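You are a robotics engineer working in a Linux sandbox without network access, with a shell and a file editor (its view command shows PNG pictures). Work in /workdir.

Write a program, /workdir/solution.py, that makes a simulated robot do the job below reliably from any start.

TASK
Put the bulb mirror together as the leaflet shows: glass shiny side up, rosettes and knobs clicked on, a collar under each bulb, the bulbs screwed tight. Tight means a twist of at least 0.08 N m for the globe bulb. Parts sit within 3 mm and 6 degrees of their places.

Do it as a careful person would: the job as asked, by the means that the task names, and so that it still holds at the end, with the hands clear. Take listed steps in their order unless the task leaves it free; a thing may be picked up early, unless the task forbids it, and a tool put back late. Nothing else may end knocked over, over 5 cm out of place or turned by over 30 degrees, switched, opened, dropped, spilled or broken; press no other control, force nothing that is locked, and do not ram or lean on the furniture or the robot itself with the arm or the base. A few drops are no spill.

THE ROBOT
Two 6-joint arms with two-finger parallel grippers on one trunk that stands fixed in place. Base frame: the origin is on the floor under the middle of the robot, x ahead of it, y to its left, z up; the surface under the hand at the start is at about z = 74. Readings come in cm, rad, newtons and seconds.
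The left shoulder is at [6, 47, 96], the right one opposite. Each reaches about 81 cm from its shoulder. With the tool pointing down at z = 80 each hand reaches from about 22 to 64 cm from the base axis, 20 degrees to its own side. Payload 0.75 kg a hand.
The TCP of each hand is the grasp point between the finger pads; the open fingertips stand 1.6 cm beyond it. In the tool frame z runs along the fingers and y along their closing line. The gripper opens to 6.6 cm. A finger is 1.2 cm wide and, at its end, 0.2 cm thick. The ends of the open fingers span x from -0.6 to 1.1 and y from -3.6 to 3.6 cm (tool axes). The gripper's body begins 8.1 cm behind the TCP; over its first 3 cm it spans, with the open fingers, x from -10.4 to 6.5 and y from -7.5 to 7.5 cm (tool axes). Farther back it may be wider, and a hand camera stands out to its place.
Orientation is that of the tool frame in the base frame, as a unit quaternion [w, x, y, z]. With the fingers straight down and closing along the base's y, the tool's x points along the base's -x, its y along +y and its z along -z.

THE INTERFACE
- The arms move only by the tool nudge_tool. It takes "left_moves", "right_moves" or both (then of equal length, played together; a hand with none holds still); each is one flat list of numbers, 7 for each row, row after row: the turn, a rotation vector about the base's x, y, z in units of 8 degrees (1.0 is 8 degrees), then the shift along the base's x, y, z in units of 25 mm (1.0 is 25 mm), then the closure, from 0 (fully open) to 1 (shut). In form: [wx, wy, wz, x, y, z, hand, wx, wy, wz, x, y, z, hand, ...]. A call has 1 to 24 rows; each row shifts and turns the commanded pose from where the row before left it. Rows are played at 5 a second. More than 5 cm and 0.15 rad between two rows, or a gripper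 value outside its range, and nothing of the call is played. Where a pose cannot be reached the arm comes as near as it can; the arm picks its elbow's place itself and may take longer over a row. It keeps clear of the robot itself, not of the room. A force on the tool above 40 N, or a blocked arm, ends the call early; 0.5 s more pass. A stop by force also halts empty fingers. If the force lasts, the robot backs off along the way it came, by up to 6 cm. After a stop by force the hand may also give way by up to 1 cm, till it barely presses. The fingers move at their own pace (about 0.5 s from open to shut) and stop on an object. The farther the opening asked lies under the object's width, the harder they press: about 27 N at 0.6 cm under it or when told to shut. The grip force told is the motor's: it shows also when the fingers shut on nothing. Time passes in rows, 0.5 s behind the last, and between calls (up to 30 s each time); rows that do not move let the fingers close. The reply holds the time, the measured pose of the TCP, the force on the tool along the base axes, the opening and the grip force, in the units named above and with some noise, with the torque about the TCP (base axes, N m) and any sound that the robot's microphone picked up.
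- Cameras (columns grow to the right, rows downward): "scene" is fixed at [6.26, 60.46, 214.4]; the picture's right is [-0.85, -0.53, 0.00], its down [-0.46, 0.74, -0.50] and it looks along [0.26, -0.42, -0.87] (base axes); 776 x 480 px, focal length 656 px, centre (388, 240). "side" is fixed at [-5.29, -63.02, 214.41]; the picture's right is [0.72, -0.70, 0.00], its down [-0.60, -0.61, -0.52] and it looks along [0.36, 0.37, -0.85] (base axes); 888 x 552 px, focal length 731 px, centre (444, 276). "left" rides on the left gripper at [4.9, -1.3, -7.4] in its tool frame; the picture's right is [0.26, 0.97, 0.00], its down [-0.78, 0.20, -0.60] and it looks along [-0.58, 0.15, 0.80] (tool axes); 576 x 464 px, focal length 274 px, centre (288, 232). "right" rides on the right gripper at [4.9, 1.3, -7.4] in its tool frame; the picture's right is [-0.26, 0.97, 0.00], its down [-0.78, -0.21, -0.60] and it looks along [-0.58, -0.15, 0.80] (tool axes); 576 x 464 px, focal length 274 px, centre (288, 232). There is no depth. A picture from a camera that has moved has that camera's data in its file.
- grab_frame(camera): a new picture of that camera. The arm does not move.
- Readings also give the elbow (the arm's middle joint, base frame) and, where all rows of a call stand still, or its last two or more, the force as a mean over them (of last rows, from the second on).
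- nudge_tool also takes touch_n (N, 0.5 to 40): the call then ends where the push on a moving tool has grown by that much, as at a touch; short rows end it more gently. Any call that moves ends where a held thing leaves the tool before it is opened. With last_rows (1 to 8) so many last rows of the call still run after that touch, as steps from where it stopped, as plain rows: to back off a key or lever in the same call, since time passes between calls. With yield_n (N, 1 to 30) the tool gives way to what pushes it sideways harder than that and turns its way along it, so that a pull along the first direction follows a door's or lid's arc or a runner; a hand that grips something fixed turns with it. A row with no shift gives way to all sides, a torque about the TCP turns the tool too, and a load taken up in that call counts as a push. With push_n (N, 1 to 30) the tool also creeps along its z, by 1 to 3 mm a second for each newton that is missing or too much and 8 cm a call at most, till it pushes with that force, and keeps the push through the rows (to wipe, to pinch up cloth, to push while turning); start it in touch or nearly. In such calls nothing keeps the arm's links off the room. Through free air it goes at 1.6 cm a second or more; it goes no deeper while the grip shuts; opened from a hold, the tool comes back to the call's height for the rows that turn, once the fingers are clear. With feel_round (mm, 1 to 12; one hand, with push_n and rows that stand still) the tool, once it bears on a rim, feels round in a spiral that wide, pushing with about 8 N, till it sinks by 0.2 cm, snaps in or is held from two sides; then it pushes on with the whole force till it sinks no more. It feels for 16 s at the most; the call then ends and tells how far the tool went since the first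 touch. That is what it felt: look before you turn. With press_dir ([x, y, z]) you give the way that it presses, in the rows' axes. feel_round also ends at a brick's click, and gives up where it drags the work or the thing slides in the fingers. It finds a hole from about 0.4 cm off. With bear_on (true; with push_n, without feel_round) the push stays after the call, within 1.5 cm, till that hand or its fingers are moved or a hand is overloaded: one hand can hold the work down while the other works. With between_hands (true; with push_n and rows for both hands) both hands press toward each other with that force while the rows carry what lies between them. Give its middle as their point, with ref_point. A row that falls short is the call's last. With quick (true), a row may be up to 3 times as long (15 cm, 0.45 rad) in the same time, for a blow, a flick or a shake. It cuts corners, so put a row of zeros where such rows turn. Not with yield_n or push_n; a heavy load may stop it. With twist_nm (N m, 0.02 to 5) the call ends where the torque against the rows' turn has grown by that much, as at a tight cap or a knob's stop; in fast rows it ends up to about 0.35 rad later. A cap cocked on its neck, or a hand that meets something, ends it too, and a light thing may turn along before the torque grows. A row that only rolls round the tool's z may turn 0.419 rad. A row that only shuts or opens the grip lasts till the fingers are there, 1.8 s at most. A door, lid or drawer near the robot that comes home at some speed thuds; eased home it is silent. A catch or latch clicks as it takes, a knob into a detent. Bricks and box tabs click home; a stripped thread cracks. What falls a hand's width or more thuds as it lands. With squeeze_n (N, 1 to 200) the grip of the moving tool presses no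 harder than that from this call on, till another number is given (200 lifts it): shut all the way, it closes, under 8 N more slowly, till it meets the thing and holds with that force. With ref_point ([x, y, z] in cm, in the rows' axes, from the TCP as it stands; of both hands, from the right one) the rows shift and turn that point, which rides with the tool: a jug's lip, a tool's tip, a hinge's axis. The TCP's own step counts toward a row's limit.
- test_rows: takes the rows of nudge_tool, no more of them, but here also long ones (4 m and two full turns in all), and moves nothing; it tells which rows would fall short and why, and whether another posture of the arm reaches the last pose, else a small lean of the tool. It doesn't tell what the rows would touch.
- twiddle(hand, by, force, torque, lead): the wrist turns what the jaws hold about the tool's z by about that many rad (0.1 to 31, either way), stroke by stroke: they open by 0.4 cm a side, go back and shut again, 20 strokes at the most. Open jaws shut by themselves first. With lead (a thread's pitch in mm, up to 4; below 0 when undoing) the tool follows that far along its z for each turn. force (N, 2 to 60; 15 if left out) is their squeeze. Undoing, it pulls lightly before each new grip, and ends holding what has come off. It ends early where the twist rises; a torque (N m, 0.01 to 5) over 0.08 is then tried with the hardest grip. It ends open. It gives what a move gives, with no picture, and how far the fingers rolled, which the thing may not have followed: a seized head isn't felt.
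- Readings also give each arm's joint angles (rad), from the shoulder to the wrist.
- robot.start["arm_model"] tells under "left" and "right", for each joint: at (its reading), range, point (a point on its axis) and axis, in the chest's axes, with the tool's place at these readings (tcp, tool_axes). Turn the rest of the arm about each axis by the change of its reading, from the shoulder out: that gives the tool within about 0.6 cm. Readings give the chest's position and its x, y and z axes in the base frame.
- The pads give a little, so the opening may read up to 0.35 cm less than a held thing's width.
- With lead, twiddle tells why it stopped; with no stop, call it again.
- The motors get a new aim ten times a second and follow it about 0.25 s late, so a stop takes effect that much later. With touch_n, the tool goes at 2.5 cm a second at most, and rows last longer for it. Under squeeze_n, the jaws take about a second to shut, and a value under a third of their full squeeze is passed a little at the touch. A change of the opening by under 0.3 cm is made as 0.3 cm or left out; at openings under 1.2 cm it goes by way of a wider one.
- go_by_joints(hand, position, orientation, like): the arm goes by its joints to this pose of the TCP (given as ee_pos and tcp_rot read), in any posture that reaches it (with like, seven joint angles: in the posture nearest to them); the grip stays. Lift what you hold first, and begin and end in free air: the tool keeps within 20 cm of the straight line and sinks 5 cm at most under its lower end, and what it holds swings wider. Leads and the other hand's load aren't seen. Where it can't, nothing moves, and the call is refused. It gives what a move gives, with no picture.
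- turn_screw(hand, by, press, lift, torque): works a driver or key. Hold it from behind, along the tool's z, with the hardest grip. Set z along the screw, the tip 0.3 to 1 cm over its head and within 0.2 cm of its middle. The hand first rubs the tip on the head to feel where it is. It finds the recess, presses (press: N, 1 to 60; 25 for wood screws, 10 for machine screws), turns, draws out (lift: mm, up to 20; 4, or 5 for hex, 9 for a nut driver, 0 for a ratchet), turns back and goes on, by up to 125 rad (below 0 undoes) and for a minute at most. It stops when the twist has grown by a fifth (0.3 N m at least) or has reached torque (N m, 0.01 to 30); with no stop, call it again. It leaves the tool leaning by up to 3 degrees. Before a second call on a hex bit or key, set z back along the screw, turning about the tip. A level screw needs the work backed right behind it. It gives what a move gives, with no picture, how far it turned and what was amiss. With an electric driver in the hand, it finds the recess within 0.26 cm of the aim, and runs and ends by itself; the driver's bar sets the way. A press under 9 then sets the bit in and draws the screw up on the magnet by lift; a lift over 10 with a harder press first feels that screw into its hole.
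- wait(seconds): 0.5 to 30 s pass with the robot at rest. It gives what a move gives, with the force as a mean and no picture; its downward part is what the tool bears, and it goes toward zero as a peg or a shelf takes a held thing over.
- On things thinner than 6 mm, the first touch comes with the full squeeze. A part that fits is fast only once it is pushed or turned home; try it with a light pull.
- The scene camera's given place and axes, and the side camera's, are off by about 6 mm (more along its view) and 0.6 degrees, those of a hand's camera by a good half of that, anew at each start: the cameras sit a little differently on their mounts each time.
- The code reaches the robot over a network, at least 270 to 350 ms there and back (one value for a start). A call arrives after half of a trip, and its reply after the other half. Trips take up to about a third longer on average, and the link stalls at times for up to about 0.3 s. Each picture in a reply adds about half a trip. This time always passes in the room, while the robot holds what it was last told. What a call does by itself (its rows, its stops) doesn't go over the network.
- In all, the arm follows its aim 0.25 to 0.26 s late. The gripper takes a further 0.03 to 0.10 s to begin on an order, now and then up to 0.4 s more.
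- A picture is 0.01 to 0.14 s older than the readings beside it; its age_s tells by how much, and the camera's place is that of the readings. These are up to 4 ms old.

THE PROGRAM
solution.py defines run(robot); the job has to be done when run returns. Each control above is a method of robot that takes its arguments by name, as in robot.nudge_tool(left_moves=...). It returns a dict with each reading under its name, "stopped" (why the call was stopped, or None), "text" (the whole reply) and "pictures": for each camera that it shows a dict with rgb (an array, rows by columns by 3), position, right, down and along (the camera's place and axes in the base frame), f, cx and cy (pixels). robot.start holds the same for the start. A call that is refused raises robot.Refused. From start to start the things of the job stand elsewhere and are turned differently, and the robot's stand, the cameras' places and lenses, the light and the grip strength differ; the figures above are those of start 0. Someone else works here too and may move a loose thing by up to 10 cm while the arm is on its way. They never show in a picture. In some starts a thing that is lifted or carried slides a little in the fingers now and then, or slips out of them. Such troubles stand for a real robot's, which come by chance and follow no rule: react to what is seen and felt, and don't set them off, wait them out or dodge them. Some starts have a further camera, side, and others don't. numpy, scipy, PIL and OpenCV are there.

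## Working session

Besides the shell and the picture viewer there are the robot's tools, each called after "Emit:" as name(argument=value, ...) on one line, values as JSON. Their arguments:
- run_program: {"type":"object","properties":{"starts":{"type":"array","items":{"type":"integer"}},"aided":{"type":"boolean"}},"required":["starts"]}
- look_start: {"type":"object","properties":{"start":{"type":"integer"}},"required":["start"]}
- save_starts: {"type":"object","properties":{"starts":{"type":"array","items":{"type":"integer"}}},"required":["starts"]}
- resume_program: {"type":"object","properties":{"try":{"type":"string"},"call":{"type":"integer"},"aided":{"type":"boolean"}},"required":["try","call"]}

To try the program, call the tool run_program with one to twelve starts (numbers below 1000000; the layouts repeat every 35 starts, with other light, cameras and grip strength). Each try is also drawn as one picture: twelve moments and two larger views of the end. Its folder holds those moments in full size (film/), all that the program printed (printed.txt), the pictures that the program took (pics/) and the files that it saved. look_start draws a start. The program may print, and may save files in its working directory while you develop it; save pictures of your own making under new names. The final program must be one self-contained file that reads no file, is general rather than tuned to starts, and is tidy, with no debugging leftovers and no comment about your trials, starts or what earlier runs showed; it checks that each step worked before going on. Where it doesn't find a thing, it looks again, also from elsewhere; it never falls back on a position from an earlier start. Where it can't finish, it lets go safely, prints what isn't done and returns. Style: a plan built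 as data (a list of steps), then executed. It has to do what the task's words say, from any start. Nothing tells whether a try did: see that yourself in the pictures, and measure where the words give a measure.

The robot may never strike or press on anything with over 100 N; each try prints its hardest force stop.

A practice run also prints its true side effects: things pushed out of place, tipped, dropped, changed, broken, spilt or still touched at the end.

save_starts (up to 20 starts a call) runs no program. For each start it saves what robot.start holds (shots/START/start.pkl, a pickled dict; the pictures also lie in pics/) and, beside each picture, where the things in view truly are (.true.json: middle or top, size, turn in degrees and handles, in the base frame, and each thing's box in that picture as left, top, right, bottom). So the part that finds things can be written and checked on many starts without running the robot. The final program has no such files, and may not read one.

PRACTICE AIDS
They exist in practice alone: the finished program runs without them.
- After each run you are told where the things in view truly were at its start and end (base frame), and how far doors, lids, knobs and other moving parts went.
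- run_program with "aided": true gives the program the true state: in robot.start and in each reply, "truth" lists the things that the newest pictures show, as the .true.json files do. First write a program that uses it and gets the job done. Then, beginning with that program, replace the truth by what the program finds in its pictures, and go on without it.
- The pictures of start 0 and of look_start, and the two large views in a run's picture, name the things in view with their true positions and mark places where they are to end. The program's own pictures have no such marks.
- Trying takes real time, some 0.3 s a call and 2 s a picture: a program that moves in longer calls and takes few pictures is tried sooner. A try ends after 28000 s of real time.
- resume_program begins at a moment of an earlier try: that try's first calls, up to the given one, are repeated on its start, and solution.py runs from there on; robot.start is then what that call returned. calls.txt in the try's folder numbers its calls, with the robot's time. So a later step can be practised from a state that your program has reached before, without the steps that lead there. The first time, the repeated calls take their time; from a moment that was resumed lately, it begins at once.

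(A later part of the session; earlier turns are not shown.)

```bash
cd /workdir; cat $(ls -d runs/* | tail -1)/printed.txt | cut -c1-420 | tail -n +6 | head -40
```

```text
[0.12 0.14 0.  ]
    63.1 [ 49.72 -20.76  79.95] F [-0.61 -1.03  1.23] M [0.08, -0.03, 0.0] w 4.03 13.3 None []
    truth [50.0, -20.7, 90.9] -90.0 1 {}
    truth [39.0, -10.5, 84.3] -130.0 0 {}
    78.8 [ 39.04 -10.48  85.2 ] F [0.4 0.9 0.9] M [-0.04, 0.04, -0.02] w 4.03 13.1 None []
    80.0 [ 38.97 -10.38  84.66] F [-0.3 -0.2  0.7] M [-0.11, -0.02, 0.0] w 4.03 13.3 None []
    81.2 [ 39.05 -10.37  84.21] F [0.5 0.6 1.5] M [-0.02, 0.05, -0.07] w 4.03 13.3 None []
    82.3 [ 38.93 -10.41  83.6 ] F [ 0.  -0.8  0.6] M [-0.03, 0.03, 0.0] w 4.03 13.3 None []
    83.4 [ 38.98 -10.4   83.47] F [-1.3 -2.1  9. ] M [0.02, 0.14, -0.01] w 4.03 13.2 None []
    truth [39.0, -10.5, 82.2] -130.0 0 {}
    120.3 [ 38.9  -10.47  83.06] F [ 0.26 -0.14 -0.15] M [0.0, 0.08, 0.05] w 6.1 0.1 None ['fingers rolled: 6.283', 'strokes: 5']
    truth [39.0, -10.5, 81.9] -126.0 0 {}
    153.8 [ 39.09 -10.36  82.94] F [0.89 1.53 0.78] M [-0.05, 0.0, 0.02] w 6.6 0.0 None ['fingers rolled: 6.283', 'strokes: 3']
    truth [39.0, -10.5, 81.6] -124.0 0 {}
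    188.2 [ 38.73 -10.46  82.11] F [-1.24 -1.3  -1.14] M [0.02, 0.02, 0.0] w 6.6 0.0 None ['fingers rolled: 6.283', 'strokes: 3']
    truth [38.8, -10.5, 81.3] -121.0 0 {}
    217.8 [ 38.82 -10.56  82.07] F [0.84 0.92 0.24] M [-0.01, 0.07, -0.07] w 5.95 0.1 it turns too hard, or the strokes slip, at about 0.92 N m ['fingers rolled: 0.297', 'strokes: 3', 'stopped: it turns too hard, or the strokes slip, at about 0.92 N m']
    truth [38.8, -10.5, 81.3] -128.0 0 {}
    231.4 [ 49.79 -27.38  79.86] F [ 0.17 -0.24  1.78] M [-0.02, 0.04, -0.05] w 4.0 13.2 None []
    truth [49.9, -27.4, 91.0] -90.0 1 {}
    truth [47.4, -10.8, 84.4] -130.0 0 {}
    246.9 [ 47.46 -10.36  84.88] F [-1.5  0.   1.1] M [-0.05, 0.03, 0.04] w 4.0 13.5 None []
    248.2 [ 47.6  -10.56  84.48] F [ 5.5  5.2 -0.7] M [-0.01, 0.05, 0.0] w 4.0 12.6 None []
    250.0 [ 47.53 -10.42  84.18] F [-1.2 -1.1  0.4] M [-0.01, 0.04, -0.01] w 4.0 12.8 None []
    251.1 [ 47.52 -10.41  83.66] F [-4.7 -3.9  0.4] M [-0.05, 0.07, 0.0] w 4.03 13.0 None []
    252.6 [ 47.5  -10.41  83.37] F [ 1.2  1.9 10.9] M [-0.09, 0.1, 0.03] w 4.0 12.9 None []
    truth [47.4, -10.6, 82.2] -130.0 0 {}
    255.0 [ 47.45 -10.48  83.01] F [1.3  0.57 3.83] M [0.03, 0.05, 0.02] w 6.6 0.1 None []
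    truth [47.4, -10.6, 82.2] -130.0 0 {}
    326.8 [ 47.33 -10.59  83.68] F [ 1.5   0.95 -0.27] M [-0.02, 0.08, 0.04] w 6.6 0.0 None ['fingers rolled: 7.854', 'strokes: 8']
    truth [47.4, -10.6, 81.8] 103.0 0 {}
    344.9 [ 49.92 -33.94  80.12] F [0.73 0.38 1.93] M [-0.04, 0.06, 0.05] w 4.05 13.5 None []
    truth [49.9, -34.2, 90.8] -90.0 0 {}
    truth [55.9, -10.6, 84.0] -110.0 1 {}
    356.7 [ 55.98 -10.43  85.09] F [0.8 0.1 0.1] M [-0.06, 0.06, -0.01] w 4.05 13.9 None []
    357.7 [ 55.99 -10.4   84.54] F [-0.4 -0.9  0.3] M [-0.03, 0.03, 0.02] w 4.05 13.1 None []
    358.8 [ 56.07 -10.42  84.17] F [-0.4 -0.2  0.5] M [0.01, 0.07, -0.01] w 4.05 13.7 None []
    360.1 [ 55.99 -10.41  83.73] F [-2.5 -1.1 10.7] M [-0.11, 0.0, 0.02] w 4.05 13.5 None []
    361.2 [ 56.   -10.4   83.72] F [-4.7 -4.7  9.6] M [0.0, 0.2, -0.05] w 4.05 12.6 None []
    truth [55.9, -10.6, 82.2] -110.0 0 {}
```

```bash
cd /workdir; ls; wc -l dev/src/*.py dev/*.py; cat dev/src/a_base.py
```

```text
dev
pics
runs
shots
solution.py
start0
v
  131 dev/src/a_base.py
  219 dev/src/b_arm.py
  281 dev/src/c_vision.py
  128 dev/src/d_eyes.py
  125 dev/ba0.py
    7 dev/build.py
  759 dev/core.py
   19 dev/fing.py
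   46 dev/fing2.py
   21 dev/k2.py
   21 dev/kin0.py
   41 dev/kin1.py
   24 dev/lib0.py
   19 dev/t1.py
   28 dev/u.py
   24 dev/x0.py
   20 dev/x1.py
    6 dev/x2.py
   29 dev/x3.py
 1948 total
"""Assembles the bulb mirror: glass, rosettes, collars, bulbs and knobs, in the leaflet's order.

Lengths are in cm and angles in rad unless a name says otherwise. Both arms and all cameras are
calibrated against the mirror's frame, whose shape is known, and every later picture of the frame
refines that calibration.
"""
import itertools
from dataclasses import dataclass, field

import cv2
import numpy as np
from scipy.ndimage import map_coordinates
from scipy.spatial.transform import Rotation

cv2.setNumThreads(1)
DEG = np.pi / 180
UP = np.array([0.0, 0.0, 1.0])


class Trouble(Exception):
    """A step did not work out; the message says how."""


# ---------------------------------------------------------------- geometry

def norm(v):
    return float(np.linalg.norm(v))


def unit(v):
    return np.asarray(v, float) / max(norm(v), 1e-9)


def rot(vector):
    return cv2.Rodrigues(np.asarray(vector, float))[0]


def rot_y(a):
    c, s = np.cos(a), np.sin(a)
    return np.array([[c, 0, s], [0, 1, 0], [-s, 0, c]])


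def rot_z(a):
    c, s = np.cos(a), np.sin(a)
    return np.array([[c, -s, 0], [s, c, 0], [0, 0, 1]])


def turn_of(matrix):
    return Rotation.from_matrix(matrix).as_rotvec()


def angle_between(a, b):
    return float(np.arccos(np.clip(unit(a) @ unit(b), -1, 1)))


def wrap(a):
    return (a + np.pi) % (2 * np.pi) - np.pi


def heading(v):
    return float(np.arctan2(v[1], v[0]))


def level(azimuth):
    return np.array([np.cos(azimuth), np.sin(azimuth), 0.0])


def upright_to(axis):
    """The smallest rotation that takes the vertical to this axis."""
    cross = np.cross(UP, unit(axis))
    return rot((unit(cross) if norm(cross) > 1e-9 else np.array([1.0, 0, 0])) * angle_between(UP, axis))


def tool_axes(azimuth, lean=0.0, roll=0.0):
    """Fingers pointing down, their tips swung out by lean toward azimuth, then rolled."""
    return rot_z(azimuth) @ rot_y(np.pi - lean) @ rot_z(roll)


class Pose:
    """A place p and a rotation R."""

    def __init__(self, p=(0, 0, 0), R=np.eye(3)):
        self.p, self.R = np.array(p, float), np.array(R, float)

    def __matmul__(self, other):
        return Pose(self.p + self.R @ other.p, self.R @ other.R)

    def __call__(self, points):
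        return np.asarray(points) @ self.R.T + self.p

    def inverse(self):
        return Pose(-self.R.T @ self.p, self.R.T)

    def shifted(self, shift):
        return Pose(self.p + shift, self.R)

    def moved(self, step):
        return Pose(self.p + step[:3], rot(step[3:]) @ self.R)

    def step_to(self, other):
        return np.concatenate([other.p - self.p, turn_of(other.R @ self.R.T)])


def ring(radius, z, centre=(0, 0), count=32):
    a = np.linspace(0, 2 * np.pi, count, endpoint=False)
    return np.column_stack([centre[0] + radius * np.cos(a), centre[1] + radius * np.sin(a), np.full(count, z)])


def lathe(profile, centre=(0, 0), count=32):
    return np.vstack([ring(radius, z, centre, count) for radius, z in profile])


def box(xs, ys, zs):
    return np.array(list(itertools.product(xs, ys, zs)), float)


# ---------------------------------------------------------------- the kit's measures

TABLE_Z = 74.0
MAT_Z = 74.8
PLATE_Z = 77.42
PLATE_HALF = (14.5, 18.0)
SOCKET_Z, SOCKET_R = 79.6, 1.22
SOCKETS = [(u, v) for v in (14.8, -14.8) for u in (11.0, 2.5, -6.0)]
SEAT_Z, WALL_Z = 78.6, 79.0
GLASS_U, GLASS_HALF, GLASS_THICK, GLASS_RACK_Z = 2.5, 9.5, 0.4, 76.6
CORNERS = [(1, 1), (1, -1), (-1, 1), (-1, -1)]
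PIN_OFFSET = 10.1
PINS = [(GLASS_U + a * PIN_OFFSET, b * PIN_OFFSET) for a, b in CORNERS]
SHAFTS = {"white knob": (-11.5, 4.5), "orange knob": (-11.5, -4.5)}
```

```bash
cd /workdir; cat dev/src/b_arm.py
```

```text
# ---------------------------------------------------------------- the arms

JOINTS = [0, 1, 3, 4, 5, 6]
ELBOW_CRANK = 0.1974
OPENING = 6.6
SLACK = np.array([5.0, 13.0, 11.0, 4.0, 4.0, 5.0]) / 1000
SAG_PER_NM = np.array([0.0, 2.6, 2.7, 0.0, 4.0, 0.0]) / 1000


class Arm:
    """Kinematics and motion of one arm. Joint angles are those of a right arm; a left one is mirrored."""

    def __init__(self, robot, name):
        self.robot, self.name = robot, name
        model = robot.start["arm_model"][name]
        points = np.array(model["point"])
        self.side = 1 if name == "left" else -1
        self.mirror = np.array([-self.side, 1, 1, -self.side, 1, -self.side])
        self.shoulder = points[1] + robot.start["chest position"]
        self.upper, self.fore = norm(points[3] - points[1]), norm(points[5] - points[3])
        self.hand = norm(np.array(model["tcp"]) - points[5])
        self.limits = np.array(model["range"])[JOINTS]
        self.errors = np.zeros(21)
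        self.closure = 0.0
        self.read(robot.start)
        self.command = self.joints.copy()
        self.bias = -self.sag(self.joints)
        self.trend = np.zeros(6)

    def read(self, reply):
        quaternion = np.roll(reply[self.name + "_tcp_rot"], -1)
        self.reading = Pose(reply[self.name + "_ee_pos"], Rotation.from_quat(quaternion).as_matrix())
        self.joints = np.array(reply[self.name + "_joint angles"])[JOINTS] * self.mirror
        for _ in range(2):
            miss = self.forward(self.joints).step_to(self.reading) / [.02, .02, .02, .001, .001, .001]
            rate = self.jacobian(self.joints) / np.array([.02, .02, .02, .001, .001, .001])[:, None]
            self.joints = self.joints + np.linalg.solve(rate.T @ rate + np.eye(6) / .003 ** 2, rate.T @ miss)
        self.width = reply[self.name + "_width"]
        self.force = np.array(reply.get(self.name + "_mean force", reply[self.name + "_ft_force"]))
        self.reply = reply

    def links(self, q):
        """Elbow, wrist, the forearm's axes and the tool's axes at these joint angles."""
        waist = rot_z(q[0])
        elbow = self.shoulder + waist @ rot_y(q[1] + ELBOW_CRANK)[:, 2] * self.upper
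        forearm = waist @ rot_y(q[1] + q[2]) @ rot_z(q[3])
        return elbow, elbow + forearm[:, 2] * self.fore, forearm, forearm @ rot_y(q[4]) @ rot_z(q[5])

    def forward(self, q):
        _, wrist, _, R = self.links(q)
        return Pose(wrist + R[:, 2] * self.hand, R)

    def jacobian(self, q):
        elbow, wrist, forearm, R = self.links(q)
        across = rot_z(q[0])[:, 1]
        axes = np.array([UP, across, across, forearm[:, 2], forearm[:, 1], R[:, 2]])
        levers = wrist + R[:, 2] * self.hand - np.array([self.shoulder, self.shoulder, elbow, wrist, wrist, wrist])
        return np.vstack([np.cross(axes, levers).T, axes.T])

    def inverse(self, pose, near=None):
        """Joint angles for a pose, or None. Of the two wrist postures the one nearer to near is taken."""
        wrist = pose.p - pose.R[:, 2] * self.hand - self.shoulder
        cosine = (wrist @ wrist - self.upper ** 2 - self.fore ** 2) / (2 * self.upper * self.fore)
        if abs(cosine) > 1:
            return None
        bend = np.arccos(cosine)
        pitch = np.arctan2(np.hypot(*wrist[:2]), wrist[2]) \
            - np.arctan2(self.fore * np.sin(bend), self.upper + self.fore * cosine)
        M = (rot_z(heading(wrist)) @ rot_y(pitch + bend)).T @ pose.R
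        q = np.array([heading(wrist), pitch - ELBOW_CRANK, bend + ELBOW_CRANK, np.arctan2(M[1, 2], M[0, 2]),
                      np.arccos(np.clip(M[2, 2], -1, 1)), np.arctan2(M[2, 1], -M[2, 0])])
        other = np.concatenate([q[:3], [wrap(q[3] + np.pi), -q[4], wrap(q[5] + np.pi)]])
        near = np.zeros(6) if near is None else near
        return min((q, other), key=lambda v: abs(v[3] - near[3]))

    def weight_torques(self, q):
        """What the arm's own weight puts on its joints, in N m."""
        elbow, wrist, forearm, R = self.links(q)
        out = level(q[0])
        masses = np.array([(self.shoulder + elbow) / 2, (elbow + wrist) / 2, wrist + R[:, 2] * 7])
        hand_arm = np.cross(masses[2] - wrist, -UP)
        return 0.088 * np.array([0, (masses - self.shoulder).sum(0) @ out, (masses[1:] - elbow).sum(0) @ out,
                                 hand_arm @ forearm[:, 2], hand_arm @ forearm[:, 1], 0])

    def sag(self, q):
        return -SAG_PER_NM * self.weight_torques(q)

    def joint_errors(self, q, errors):
        return errors[:6] + np.array([0, errors[6], errors[7], errors[8], errors[8], 0]) * self.weight_torques(q)

    def base_error(self, errors):
        R = rot(errors[12:15])
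        return Pose(self.shoulder + errors[9:12] - R @ self.shoulder, R)

    def true_pose(self, q, errors=None):
        """Where the tool really is when the motors read q."""
        errors = self.errors if errors is None else errors
        return self.base_error(errors) @ self.forward(q + self.joint_errors(q, errors))

    @property
    def pose(self):
        return self.true_pose(self.joints)

    def solve(self, pose, near=None):
        """The motor readings at which the tool really has this pose, or None."""
        q = self.inverse(self.base_error(self.errors).inverse() @ pose, near)
        if q is None:
            return None
        q = q - self.joint_errors(q, self.errors)
        inside = np.all(q > self.limits[:, 0] + .03) and np.all(q < self.limits[:, 1] - .03)
        return q if inside and q[2] > ELBOW_CRANK + .15 else None

    def call(self, control, **options):
        reply = getattr(self.robot, control)(**options)
        self.read(reply)
        return reply

    def play(self, poses, **options):
        """Sends the commanded pose through these poses, one a row, and returns the last reply."""
        last, rows = self.forward(self.command), []
        for pose in poses:
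            step = last.step_to(pose)
            rows.append([*(step[3:] / (8 * DEG)), *(step[:3] / 2.5), self.closure])
            last = pose
        for first in range(0, len(rows), 24):
            moves = [float(v) for row in rows[first:first + 24] for v in row]
            reply = self.call("nudge_tool", **{self.name + "_moves": moves}, **options)
            if reply["stopped"]:
                break
        return reply

    def resync(self):
        """After the robot has moved the commanded pose by itself, takes it to be where the arm rests."""
        self.command = self.joints + self.sag(self.joints)
        self.bias = np.zeros(6)
        self.trend = np.zeros(6)

    def follow(self, path, speed=20.0, **options):
        """Goes along a dense list of joint angles, allowing for the joints' sag and friction."""
        path = np.vstack([self.joints, path])
        before, offset = self.joints.copy(), self.command - self.joints - self.sag(self.joints)
        commands, slack, anchor = [self.command], offset - self.bias, path[0]
        for q in path[1:]:
            gone = q - anchor
            moving = abs(gone) > .0004
            slack = np.where(moving, np.sign(gone) * SLACK * np.minimum(1, .5 + abs(gone) / .004), slack)
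            anchor = np.where(moving, q, anchor)
            command = q + self.sag(q) + self.bias + slack
            command[2] = max(command[2], ELBOW_CRANK + .08)
            commands.append(np.clip(command, self.limits[:, 0] + .005, self.limits[:, 1] - .005))
        commands = np.array(commands)
        poses = [self.forward(c) for c in commands]
        steps = np.array([a.step_to(b) for a, b in zip(poses, poses[1:])])
        cost = np.max([np.linalg.norm(steps[:, :3], axis=1) / (speed / 5),
                       np.linalg.norm(steps[:, 3:], axis=1) / min(.125, speed / 60),
                       abs(np.diff(commands, axis=0)).max(1) / .25], axis=0)
        clock = np.concatenate([[0], np.cumsum(cost + 1e-6)])
        count = int(np.ceil(clock[-1])) + (2 if clock[-1] > 2.5 else 0)
        shares = np.ones(count)
        if count > 3:
            shares[[0, -2, -1]] = .55, .7, .3
        times = np.cumsum(shares) / shares.sum() * clock[-1]
        rows = np.column_stack([np.interp(times, clock, commands[:, j]) for j in range(6)])
        reply = self.play([self.forward(c) for c in rows], **options)
        self.command = commands[-1]
        if reply["stopped"] or options.get("push_n"):
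            self.resync()
            return reply
        tension = self.command - self.joints - self.sag(self.joints) - self.bias
        moved = (abs(self.joints - before) > .004) & (abs(slack) > .9 * SLACK)
        self.bias = self.bias + np.where(moved, .7 * (tension - slack), tension - np.clip(tension, -SLACK, SLACK))
        return reply

    def line(self, start, end, near):
        """Joint angles along the straight way between two poses, or None if the arm cannot keep to it."""
        step = start.step_to(end)
        count = int(max(norm(step[:3]) / 1.5, norm(step[3:]) / .08)) + 1
        path = []
        for share in np.arange(1, count + 1) / count:
            q = self.solve(start.moved(step * share), near)
            if q is None or abs(q - near).max() > .7:
                return None
            path.append(q)
            near = q
        return path

    def move(self, *poses, speed=20.0, **options):
        path, start = [self.joints], self.pose
        for pose in poses:
            piece = self.line(start, pose, path[-1])
            if piece is None:
                raise Trouble(f"the {self.name} arm cannot reach {np.round(pose.p)}")
            path, start = path + piece, pose
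        return self.follow(path[1:], speed, **options)

    def settle(self, pose, within=0.05, tries=6):
        """Creeps up to a pose nearby till the tool is that close to it."""
        for _ in range(tries):
            miss = self.pose.step_to(pose)
            if norm(miss[:3] * [1, 1, .6]) < within and norm(miss[3:]) < 1.5 * DEG:
                return True
            self.move(pose, speed=5)
        return norm(pose.p - self.pose.p) < 2 * within

    def jump(self, q):
        """Goes to these joint angles by the robot's own way through free air."""
        command = q + self.sag(q)
        pose, like = self.forward(command), np.zeros(7)
        like[JOINTS] = command * self.mirror
        self.call("go_by_joints", hand=self.name, position=pose.p.tolist(), like=like.tolist(),
                  orientation=np.roll(Rotation.from_matrix(pose.R).as_quat(), 1).tolist())
        self.command, self.bias = command, np.zeros(6)

    def grip(self, width, squeeze=None):
        self.closure = float(np.clip(1 - width / OPENING, 0, 1))
        options = {} if squeeze is None else {"squeeze_n": squeeze}
        return self.play([self.forward(self.command)] * (1 if squeeze is None else 3), **options)
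```

```bash
cd /workdir; cat dev/src/c_vision.py dev/src/d_eyes.py
```

```text
# ---------------------------------------------------------------- pictures and outlines

FINGER = np.array([(.83, 0, 1.6), (-.14, 0, 1.6), (.83, .2, 1.6), (-.14, .2, 1.6), (1.68, 2.0, -2.5),
                   (1.9, .4, -3.7), (-2.5, .67, -5.0), (-2.5, 2.0, -5.0)])
FINGER_ROOT = box((-2.6, 3.0), (.4, 3.3), (-4.0, -6.6))


def finger_solids(width):
    """Both fingers as convex solids in the tool's frame."""
    return [(shape + (0, width / 2, 0)) * (1, side, 1) for side in (1, -1) for shape in (FINGER, FINGER_ROOT)]


class View:
    """A picture, with the pose of the camera that took it (x right, y down, z along)."""

    def __init__(self, picture):
        self.rgb = np.asarray(picture["rgb"])
        self.height, self.width = self.rgb.shape[:2]
        self.f, self.centre = picture["f"], np.array([picture["cx"], picture["cy"]]) - .5
        axes = np.column_stack([picture["right"], picture["down"], picture["along"]])
        self.told = Pose(picture["position"], Rotation.from_matrix(axes).as_matrix())
        self.pose = self.told
        self.tool = None
        self.hidden = np.zeros((self.height, self.width), np.uint8)
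        self.colour = cv2.GaussianBlur(self.rgb.astype(np.float32), (0, 0), .7)
        self.white = self.colour.min(2)

    def project(self, points, pose=None):
        """Pixels and depths of points."""
        pose = pose or self.pose
        local = (np.asarray(points) - pose.p) @ pose.R
        return local[..., :2] / np.maximum(local[..., 2:], .3) * self.f + self.centre, local[..., 2]

    def ray(self, pixel):
        return unit(self.pose.R @ np.append((np.asarray(pixel) - self.centre) / self.f, 1))

    def on_level(self, pixel, z):
        ray = self.ray(pixel)
        return self.pose.p + ray * (z - self.pose.p[2]) / min(ray[2], -1e-3)

    def paint(self, canvas, points, value=1, pose=None):
        pixels, depth = self.project(points, pose)
        if depth.max() > 1:
            hull = cv2.convexHull(np.clip(pixels, -4000, 4000).astype(np.float32))
            cv2.fillConvexPoly(canvas, (hull * 8).round().astype(np.int32), value, shift=3)

    def hide(self, solids, margin=4):
        """Marks what these solids cover as not to be used."""
        canvas = np.zeros_like(self.hidden)
        for solid in solids:
            self.paint(canvas, solid)
        self.hidden |= cv2.dilate(canvas, np.ones((2 * margin + 1,) * 2, np.uint8))

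    def usable(self, pixels, border=3):
        inside = np.all((pixels > border) & (pixels < np.array([self.width, self.height]) - 1 - border), axis=-1)
        at = np.where(inside[..., None], pixels, 0).round().astype(int)
        return inside & (self.hidden[at[..., 1], at[..., 0]] == 0)

    def sample(self, image, pixels):
        shape = pixels.shape[:-1]
        flat = (pixels if pixels.ndim == 3 else pixels.reshape(1, -1, 2)).astype(np.float32)
        values = cv2.remap(image, flat[..., 0], flat[..., 1], cv2.INTER_LINEAR, borderMode=cv2.BORDER_REPLICATE)
        return values.reshape(shape + image.shape[2:])

    def from_above(self, image, z, xs, ys):
        """The picture spread over a level grid: rows follow xs and columns ys."""
        grid = np.stack([*np.meshgrid(xs, ys, indexing="ij"), np.full((len(xs), len(ys)), z)], -1)
        pixels, depth = self.project(grid)
        return self.sample(image, pixels), self.usable(pixels) & (depth > 1)


def outline(view, camera, solids, holes=(), step=3.0):
    """Points along the outline of a union of convex solids and of holes: place, pixel and normal to the dark side."""
    hulls = []
    for index, solid in enumerate([*solids, *holes]):
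        pixels, depth = view.project(solid, camera)
        if depth.min() > 2 and np.all(pixels.max(0) > 0) and np.all(pixels.min(0) < (view.width, view.height)):
            order = cv2.convexHull(pixels.astype(np.float32), returnPoints=False)[:, 0]
            corners = pixels[order]
            sides = np.roll(corners, -1, 0) - corners
            lengths = np.linalg.norm(sides, axis=1) + 1e-6
            normals = np.column_stack([sides[:, 1], -sides[:, 0]]) / lengths[:, None]
            hulls.append((index >= len(solids), solid[order], depth[order], corners, lengths, normals))
    found = [np.zeros((0, 7))]
    for hull in hulls:
        is_hole, points, depth, corners, lengths, normals = hull
        marks = np.concatenate([[0], np.cumsum(lengths)])
        along = np.arange(min(step, marks[-1]) / 2, marks[-1], min(step, marks[-1] / 12))
        i = np.searchsorted(marks, along) - 1
        j, share = (i + 1) % len(points), (along - marks[i]) / lengths[i]
        pixels = corners[i] + (corners[j] - corners[i]) * share[:, None]
        share = share * depth[i] / (share * depth[i] + (1 - share) * depth[j])
        keep = view.usable(pixels)
        for other in hulls:
            near = np.all(other[3].min(0) < corners.max(0) + 2) and np.all(other[3].max(0) > corners.min(0) - 2)
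            if near and other is not hull and not is_hole and not other[0]:
                keep &= ((pixels + 2 * normals[i]) @ other[5].T - (other[3] * other[5]).sum(1)).max(1) > 0
        found.append(np.column_stack([points[i] + (points[j] - points[i]) * share[:, None], pixels,
                                      normals[i] * (-1 if is_hole else 1)])[keep])
    found = np.vstack(found)
    return found[:, :3], found[:, 3:5], found[:, 5:]


def find_edges(view, image, pixels, normals, reach):
    """How far along each normal the image falls most steeply, and by how much it falls there."""
    steps = np.arange(-reach - 1.5, reach + 1.51, .5)
    profile = view.sample(image, pixels[:, None] + normals[:, None] * steps[:, None])
    fall, steps = profile[:, :-4] - profile[:, 4:], steps[2:-2]
    if fall.ndim == 3:
        fall = np.linalg.norm(fall, axis=2)
    best = (fall * np.exp(-.5 * (steps / reach) ** 2)).argmax(1).clip(1, len(steps) - 2)
    a, b, c = (fall[np.arange(len(best)), best + k] for k in (-1, 0, 1))
    return steps[best] + .5 * np.clip((a - c) / (2 * (a - 2 * b + c) - 1e-6), -1, 1), b


def pixel_rates(view, camera, points, normals):
    """How far each pixel moves along its normal when its point moves, per cm along the base axes."""
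    local = (points - camera.p) @ camera.R
    rates = np.column_stack([normals, -(normals * local[:, :2]).sum(1) / local[:, 2]]) * view.f / local[:, 2:]
    return rates @ camera.R.T


@dataclass
class Fit:
    step: np.ndarray
    information: np.ndarray
    share: float
    count: int


def fit_pose(edges, spread, reaches, step=None, contrast=12.0):
    """Finds the step (shift and turn) that brings a model onto the edges in pictures.

    edges(step, reach) gives, for points on the model's outline, their rates of moving with the step,
    how far off the edge lies and its strength. spread is the covariance of the step beforehand.
    """
    step = np.zeros(len(spread)) if step is None else step
    prior = np.linalg.inv(spread)
    for reach in reaches:
        rates, offsets, strength = edges(step, reach)
        strong = strength > contrast
        if strong.sum() < 8:
            return Fit(step, np.zeros_like(prior), 0.0, 0)
        rates, offsets, change, scale = rates[strong], offsets[strong], np.zeros(len(step)), max(.45, reach / 5)
        for width in (3 * scale, 2 * scale, scale, scale, scale):
            weights = 1 / (1 + ((offsets - rates @ change) / width) ** 2) / (1.5 * scale) ** 2
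            information = rates.T @ (rates * weights[:, None])
            change = np.linalg.solve(information + prior, rates.T @ (weights * offsets) - prior @ step)
        step = step + change
    good = int((abs(offsets - rates @ change) < 1.0).sum())
    return Fit(step, information, good / len(strength), good)


def camera_edges(view, image, camera, model):
    """The edges function for moving a camera; model(camera) gives the outline that it should see."""
    def edges(step, reach):
        moved = camera.moved(step)
        points, pixels, normals = model(moved)
        if not len(points):
            return np.zeros((0, 6)), np.zeros(0), np.zeros(0)
        rates = -pixel_rates(view, moved, points, normals)
        return np.hstack([rates, np.cross(points - moved.p, rates)]), *find_edges(view, image, pixels, normals, reach)
    return edges


def frame_solids():
    """The frame's white sockets, their holes and its seats, in the frame's own axes."""
    sockets = [lathe([(SOCKET_R, PLATE_Z), (SOCKET_R, SOCKET_Z)], at) for at in SOCKETS]
    holes = [ring(.7, SOCKET_Z - .14, at) for at in SOCKETS]
    whole, wall = (7.3, 10.52), (9.64, 10.52)
    blocks = [box(whole, whole, (PLATE_Z, SEAT_Z)), box(wall, whole, (SEAT_Z, WALL_Z)), box(whole, wall, (SEAT_Z, WALL_Z))]
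    seats = [[block * (a, b, 1) + (GLASS_U, 0, 0) for block in blocks] for a, b in CORNERS]
    return sockets, holes, seats


SOCKET_SOLIDS, SOCKET_HOLES, SEAT_SOLIDS = frame_solids()
FRAME_MARKS = [[socket] for socket in SOCKET_SOLIDS] + SEAT_SOLIDS


def band_pass(image, fine, coarse):
    return cv2.GaussianBlur(image, (0, 0), fine) - cv2.GaussianBlur(image, (0, 0), coarse)


def find_frame(view):
    """The frame's x, y and turn from a fixed camera, by its pattern of sockets and seats on a dark plate."""
    cell = .3
    xs, ys = np.arange(10, 90, cell), np.arange(-55, 55, cell)
    top, _ = view.from_above(view.white, SEAT_Z, xs, ys)
    us, vs = np.arange(-16, 16, cell), np.arange(-20, 20, cell)
    grid = np.stack(np.meshgrid(us, vs, indexing="ij"), -1)
    best = (0.0, None)
    for turn in np.arange(-20, 21, 2) * DEG:
        local = grid @ rot_z(turn)[:2, :2]
        u, v = local[..., 0], abs(local[..., 1])
        marks = (abs(abs(u - GLASS_U) - 8.9) < 1.7) & (abs(v - 8.9) < 1.7)
        for at in SOCKETS[:3]:
            marks |= np.hypot(u - at[0], v - at[1]) < 1.4
        plate = (abs(u) < PLATE_HALF[0] - 1) & (v < PLATE_HALF[1] - 1)
        pattern = (marks - marks[plate].mean()) * plate
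        pattern = cv2.GaussianBlur(pattern.astype(np.float32), (0, 0), 1.5)
        scores = cv2.matchTemplate(top, pattern, cv2.TM_CCORR)
        i, j = np.unravel_index(scores.argmax(), scores.shape)
        if scores[i, j] > best[0]:
            best = (scores[i, j], np.array([xs[i] - us[0], ys[j] - vs[0], turn]))
    return best[1]


def catch_frame(view, camera, spread, reach):
    """A first step for a camera (in the frame's axes) whose pose is only roughly known."""
    shades = band_pass(view.white, 1.5, 7) * (view.hidden == 0)
    margin = int(reach) + 40
    shades = np.pad(shades, margin)
    points, choices = [], []
    for solids in FRAME_MARKS:
        point = np.vstack(solids).mean(0)
        pixel, depth = view.project(point, camera)
        if depth < 5 or not view.usable(pixel):
            continue
        canvas = np.zeros((view.height, view.width), np.float32)
        for solid in solids:
            view.paint(canvas, solid, 1.0, camera)
        x, y = pixel.round().astype(int) + margin
        half = int(min(38, 4 * view.f / depth))
        pattern = band_pass(np.pad(canvas, margin)[y - half:y + half + 1, x - half:x + half + 1], 1.5, 7)
        span = half + int(reach)
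        scores = cv2.matchTemplate(shades[y - span:y + span + 1, x - span:x + span + 1], pattern, cv2.TM_CCOEFF_NORMED)
        peaks = np.argwhere((scores >= cv2.dilate(scores, np.ones((9, 9)))) & (scores > .4))
        peaks = sorted(peaks, key=lambda at: -scores[tuple(at)])[:6]
        if peaks:
            points.append(point)
            choices.append(pixel + np.array(peaks)[:, ::-1] - int(reach))
    if len(points) < 3:
        return None
    points, prior = np.array(points), np.linalg.inv(spread)

    def solve(pairs, step):
        at, wanted = points[[i for i, _ in pairs]], np.array([pixel for _, pixel in pairs])
        for _ in range(2):
            moved = camera.moved(step)
            both, normals = np.repeat(at, 2, 0), np.tile(np.eye(2), (len(at), 1))
            rates = -pixel_rates(view, moved, both, normals)
            rates = np.hstack([rates, np.cross(both - moved.p, rates)]) / 1.5
            miss = (wanted - view.project(at, moved)[0]).ravel() / 1.5
            step = step + np.linalg.solve(rates.T @ rates + prior, rates.T @ miss - prior @ step)
        return step

    def agreeing(step, within):
        pixels = view.project(points, camera.moved(step))[0]
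        nearest = [options[np.linalg.norm(options - pixel, axis=1).argmin()] for options, pixel in zip(choices, pixels)]
        return [(i, nearest[i]) for i in range(len(points)) if norm(nearest[i] - pixels[i]) < within]

    best = (0.0, None)
    for i, j in itertools.combinations(range(len(points)), 2):
        if norm(points[i] - points[j]) < 15:
            continue
        for a, b in itertools.product(choices[i][:2], choices[j][:2]):
            step = solve([(i, a), (j, b)], np.zeros(6))
            for within in (9, 5):
                pairs = agreeing(step, within)
                step = solve(pairs, step) if pairs else step
            score = len(agreeing(step, 3.5)) - .05 * step @ prior @ step
            if score > best[0]:
                best = (score, step)
    return best[1] if best[0] > 2.4 else None


def finger_outline(view, camera, width):
    """The straight edges of the two fingers, in the tool's frame."""
    points, normals = [], []
    for side in (1, -1):
        corners = (FINGER + (0, width / 2, 0)) * (1, side, 1)
        for a, b, count in ((1, 6, 30), (0, 1, 8), (4, 2, 20)):
            along = corners[a] + (corners[b] - corners[a]) * np.linspace(.15, .85, count)[:, None]
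            ends = view.project(along[[0, -1]], camera)[0]
            way = unit(ends[1] - ends[0]) * side
            points.append(along)
            normals.append(np.tile([way[1], -way[0]], (count, 1)))
    points = np.vstack(points)
    return points, view.project(points, camera)[0], np.vstack(normals)


# ---------------------------------------------------------------- calibration

ARM_SPREAD = np.array([*np.array([1, 1, 1, 3, 2, 3]) * DEG, *np.array([.06, .12, .4]) * DEG,
                       .3, .3, .3, *[.4 * DEG] * 3, .35, .35, .5, *[.4 * DEG] * 3])
PICTURE_SPREAD = np.diag(np.array([.025, .025, .025, .001, .001, .001]) ** 2)


class Eyes:
    """Takes pictures and keeps a Kalman estimate of the frame's place and of both arms' errors."""

    def __init__(self, robot, arms):
        self.robot, self.arms = robot, arms
        self.state = np.zeros(45)
        self.spread = np.diag(np.concatenate([[2.0, 2.0, 2 * DEG], ARM_SPREAD, ARM_SPREAD]) ** 2)
        self.slots = {"left": slice(3, 24), "right": slice(24, 45)}
        self.mounts = {name: arm.reading.inverse() @ View(robot.start["pictures"][name]).told
                       for name, arm in arms.items()}
        self.covers = lambda: []

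    @property
    def frame(self):
        return self.frame_at(self.state)

    @staticmethod
    def frame_at(state):
        return Pose((state[0], state[1], 0), rot_z(state[2]))

    def mount(self, name, state=None):
        return self.mounts[name].moved((self.state if state is None else state)[self.slots[name]][15:])

    def doubt_frame(self, shift):
        self.spread[:3, :3] += np.diag([shift, shift, shift / 15]) ** 2

    def rates(self, predict, indices):
        pose = predict(self.state)
        rates = np.zeros((6, len(self.state)))
        for i in indices:
            state = self.state.copy()
            state[i] += 1e-4
            rates[:, i] = pose.step_to(predict(state)) / 1e-4
        return rates

    def update(self, predict, indices, seen, noise):
        """Takes in that predict(state) was seen at a pose, with this covariance."""
        before = self.state
        for _ in range(2):
            rates = self.rates(predict, indices)
            gain = self.spread @ rates.T @ np.linalg.inv(rates @ self.spread @ rates.T + noise)
            self.state = before + gain @ (predict(self.state).step_to(seen) + rates @ (self.state - before))
        self.spread = self.spread - gain @ rates @ self.spread
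        self.spread = (self.spread + self.spread.T) / 2
        for name, arm in self.arms.items():
            arm.errors = self.state[self.slots[name]]

    def measured(self, fit, start, spread):
        """The pose and covariance that the edges alone give, with the prior taken out again."""
        information = fit.information + np.linalg.inv(spread) * 1e-3
        noise = np.linalg.inv(information)
        return start.moved(fit.step + noise @ np.linalg.solve(spread, fit.step) * .999), noise

    def calibrate_mount(self, arm, views):
        """Finds how the camera sits on the hand from the fingers' edges; views are (view, opening) pairs."""
        indices = range(self.slots[arm.name].start + 15, self.slots[arm.name].stop)
        start, spread = self.mount(arm.name), self.spread[np.ix_(indices, indices)]

        def edges_of(step, reach):
            parts = [camera_edges(view, view.colour.max(2), start,
                                  lambda camera: finger_outline(view, camera, width))(step, reach)
                     for view, width in views]
            return [np.concatenate(column) for column in zip(*parts)]

        fits = [fit_pose(edges_of, spread, (14, 10, 6, 4, 3, 2, 2), np.array([x, y, 0, 0, 0, 0]), 15)
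                for x in (0, -.45, .45) for y in (0, -.45, .45)]
        fit = max(fits, key=lambda f: f.share)
        if fit.share > .6:
            seen, noise = self.measured(fit, start, spread)
            self.update(lambda state: self.mount(arm.name, state), indices, seen,
                        noise + np.diag([.03, .02, .04, .002, .002, .002]) ** 2)
        return fit.share > .6

    def grab(self, camera):
        return View(self.robot.grab_frame(camera=camera)["pictures"][camera])

    def look(self, arm, held=(), register=True):
        """A picture of a hand's camera, posed in the true world; held are solids in the tool's frame."""
        view = self.grab(arm.name)
        name, slot, q = arm.name, self.slots[arm.name], arm.joints.copy()
        drift = arm.forward(q).inverse() @ view.told @ self.mounts[name].inverse()

        def predict(state):
            return self.frame_at(state).inverse() @ arm.true_pose(q, state[slot]) @ drift @ self.mount(name, state)

        def place(camera):
            view.pose = self.frame @ camera
            view.tool = view.pose @ self.mount(name).inverse()

        place(predict(self.state))
        view.hide([view.tool(solid) for solid in finger_solids(arm.width)])
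        view.registered = 0
        if register:
            bare = view.hidden.copy()
            view.hide([view.tool(solid) for solid in held] + self.covers(view))
            self.register(view, predict, [0, 1, 2, *range(slot.start, slot.stop)], place)
            view.hidden = bare
        return view

    def register(self, view, predict, indices, place):
        start, rates = predict(self.state), self.rates(predict, indices)
        spread = rates @ self.spread @ rates.T + PICTURE_SPREAD
        edges = camera_edges(view, view.white, start, lambda camera: outline(
            view, camera, SOCKET_SOLIDS + sum(SEAT_SOLIDS, []), SOCKET_HOLES))
        slopes = edges(np.zeros(6), 2)[0]
        if len(slopes) < 40:
            return
        doubt = np.sqrt(np.einsum("ij,jk,ik->i", slopes, spread, slopes)).mean()
        step = np.zeros(6) if doubt < 2.5 else catch_frame(view, start, spread, np.clip(4 * doubt, 15, 70))
        if step is None:
            return
        fit = fit_pose(edges, spread, (5, 3, 2, 2), step)
        view.fit = fit
        if fit.share < .68 or fit.count < 30:
            return
        seen, noise = self.measured(fit, start, spread)
        self.update(predict, indices, seen, noise + PICTURE_SPREAD)
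        place(start.moved(fit.step))
        view.registered = fit.count
```

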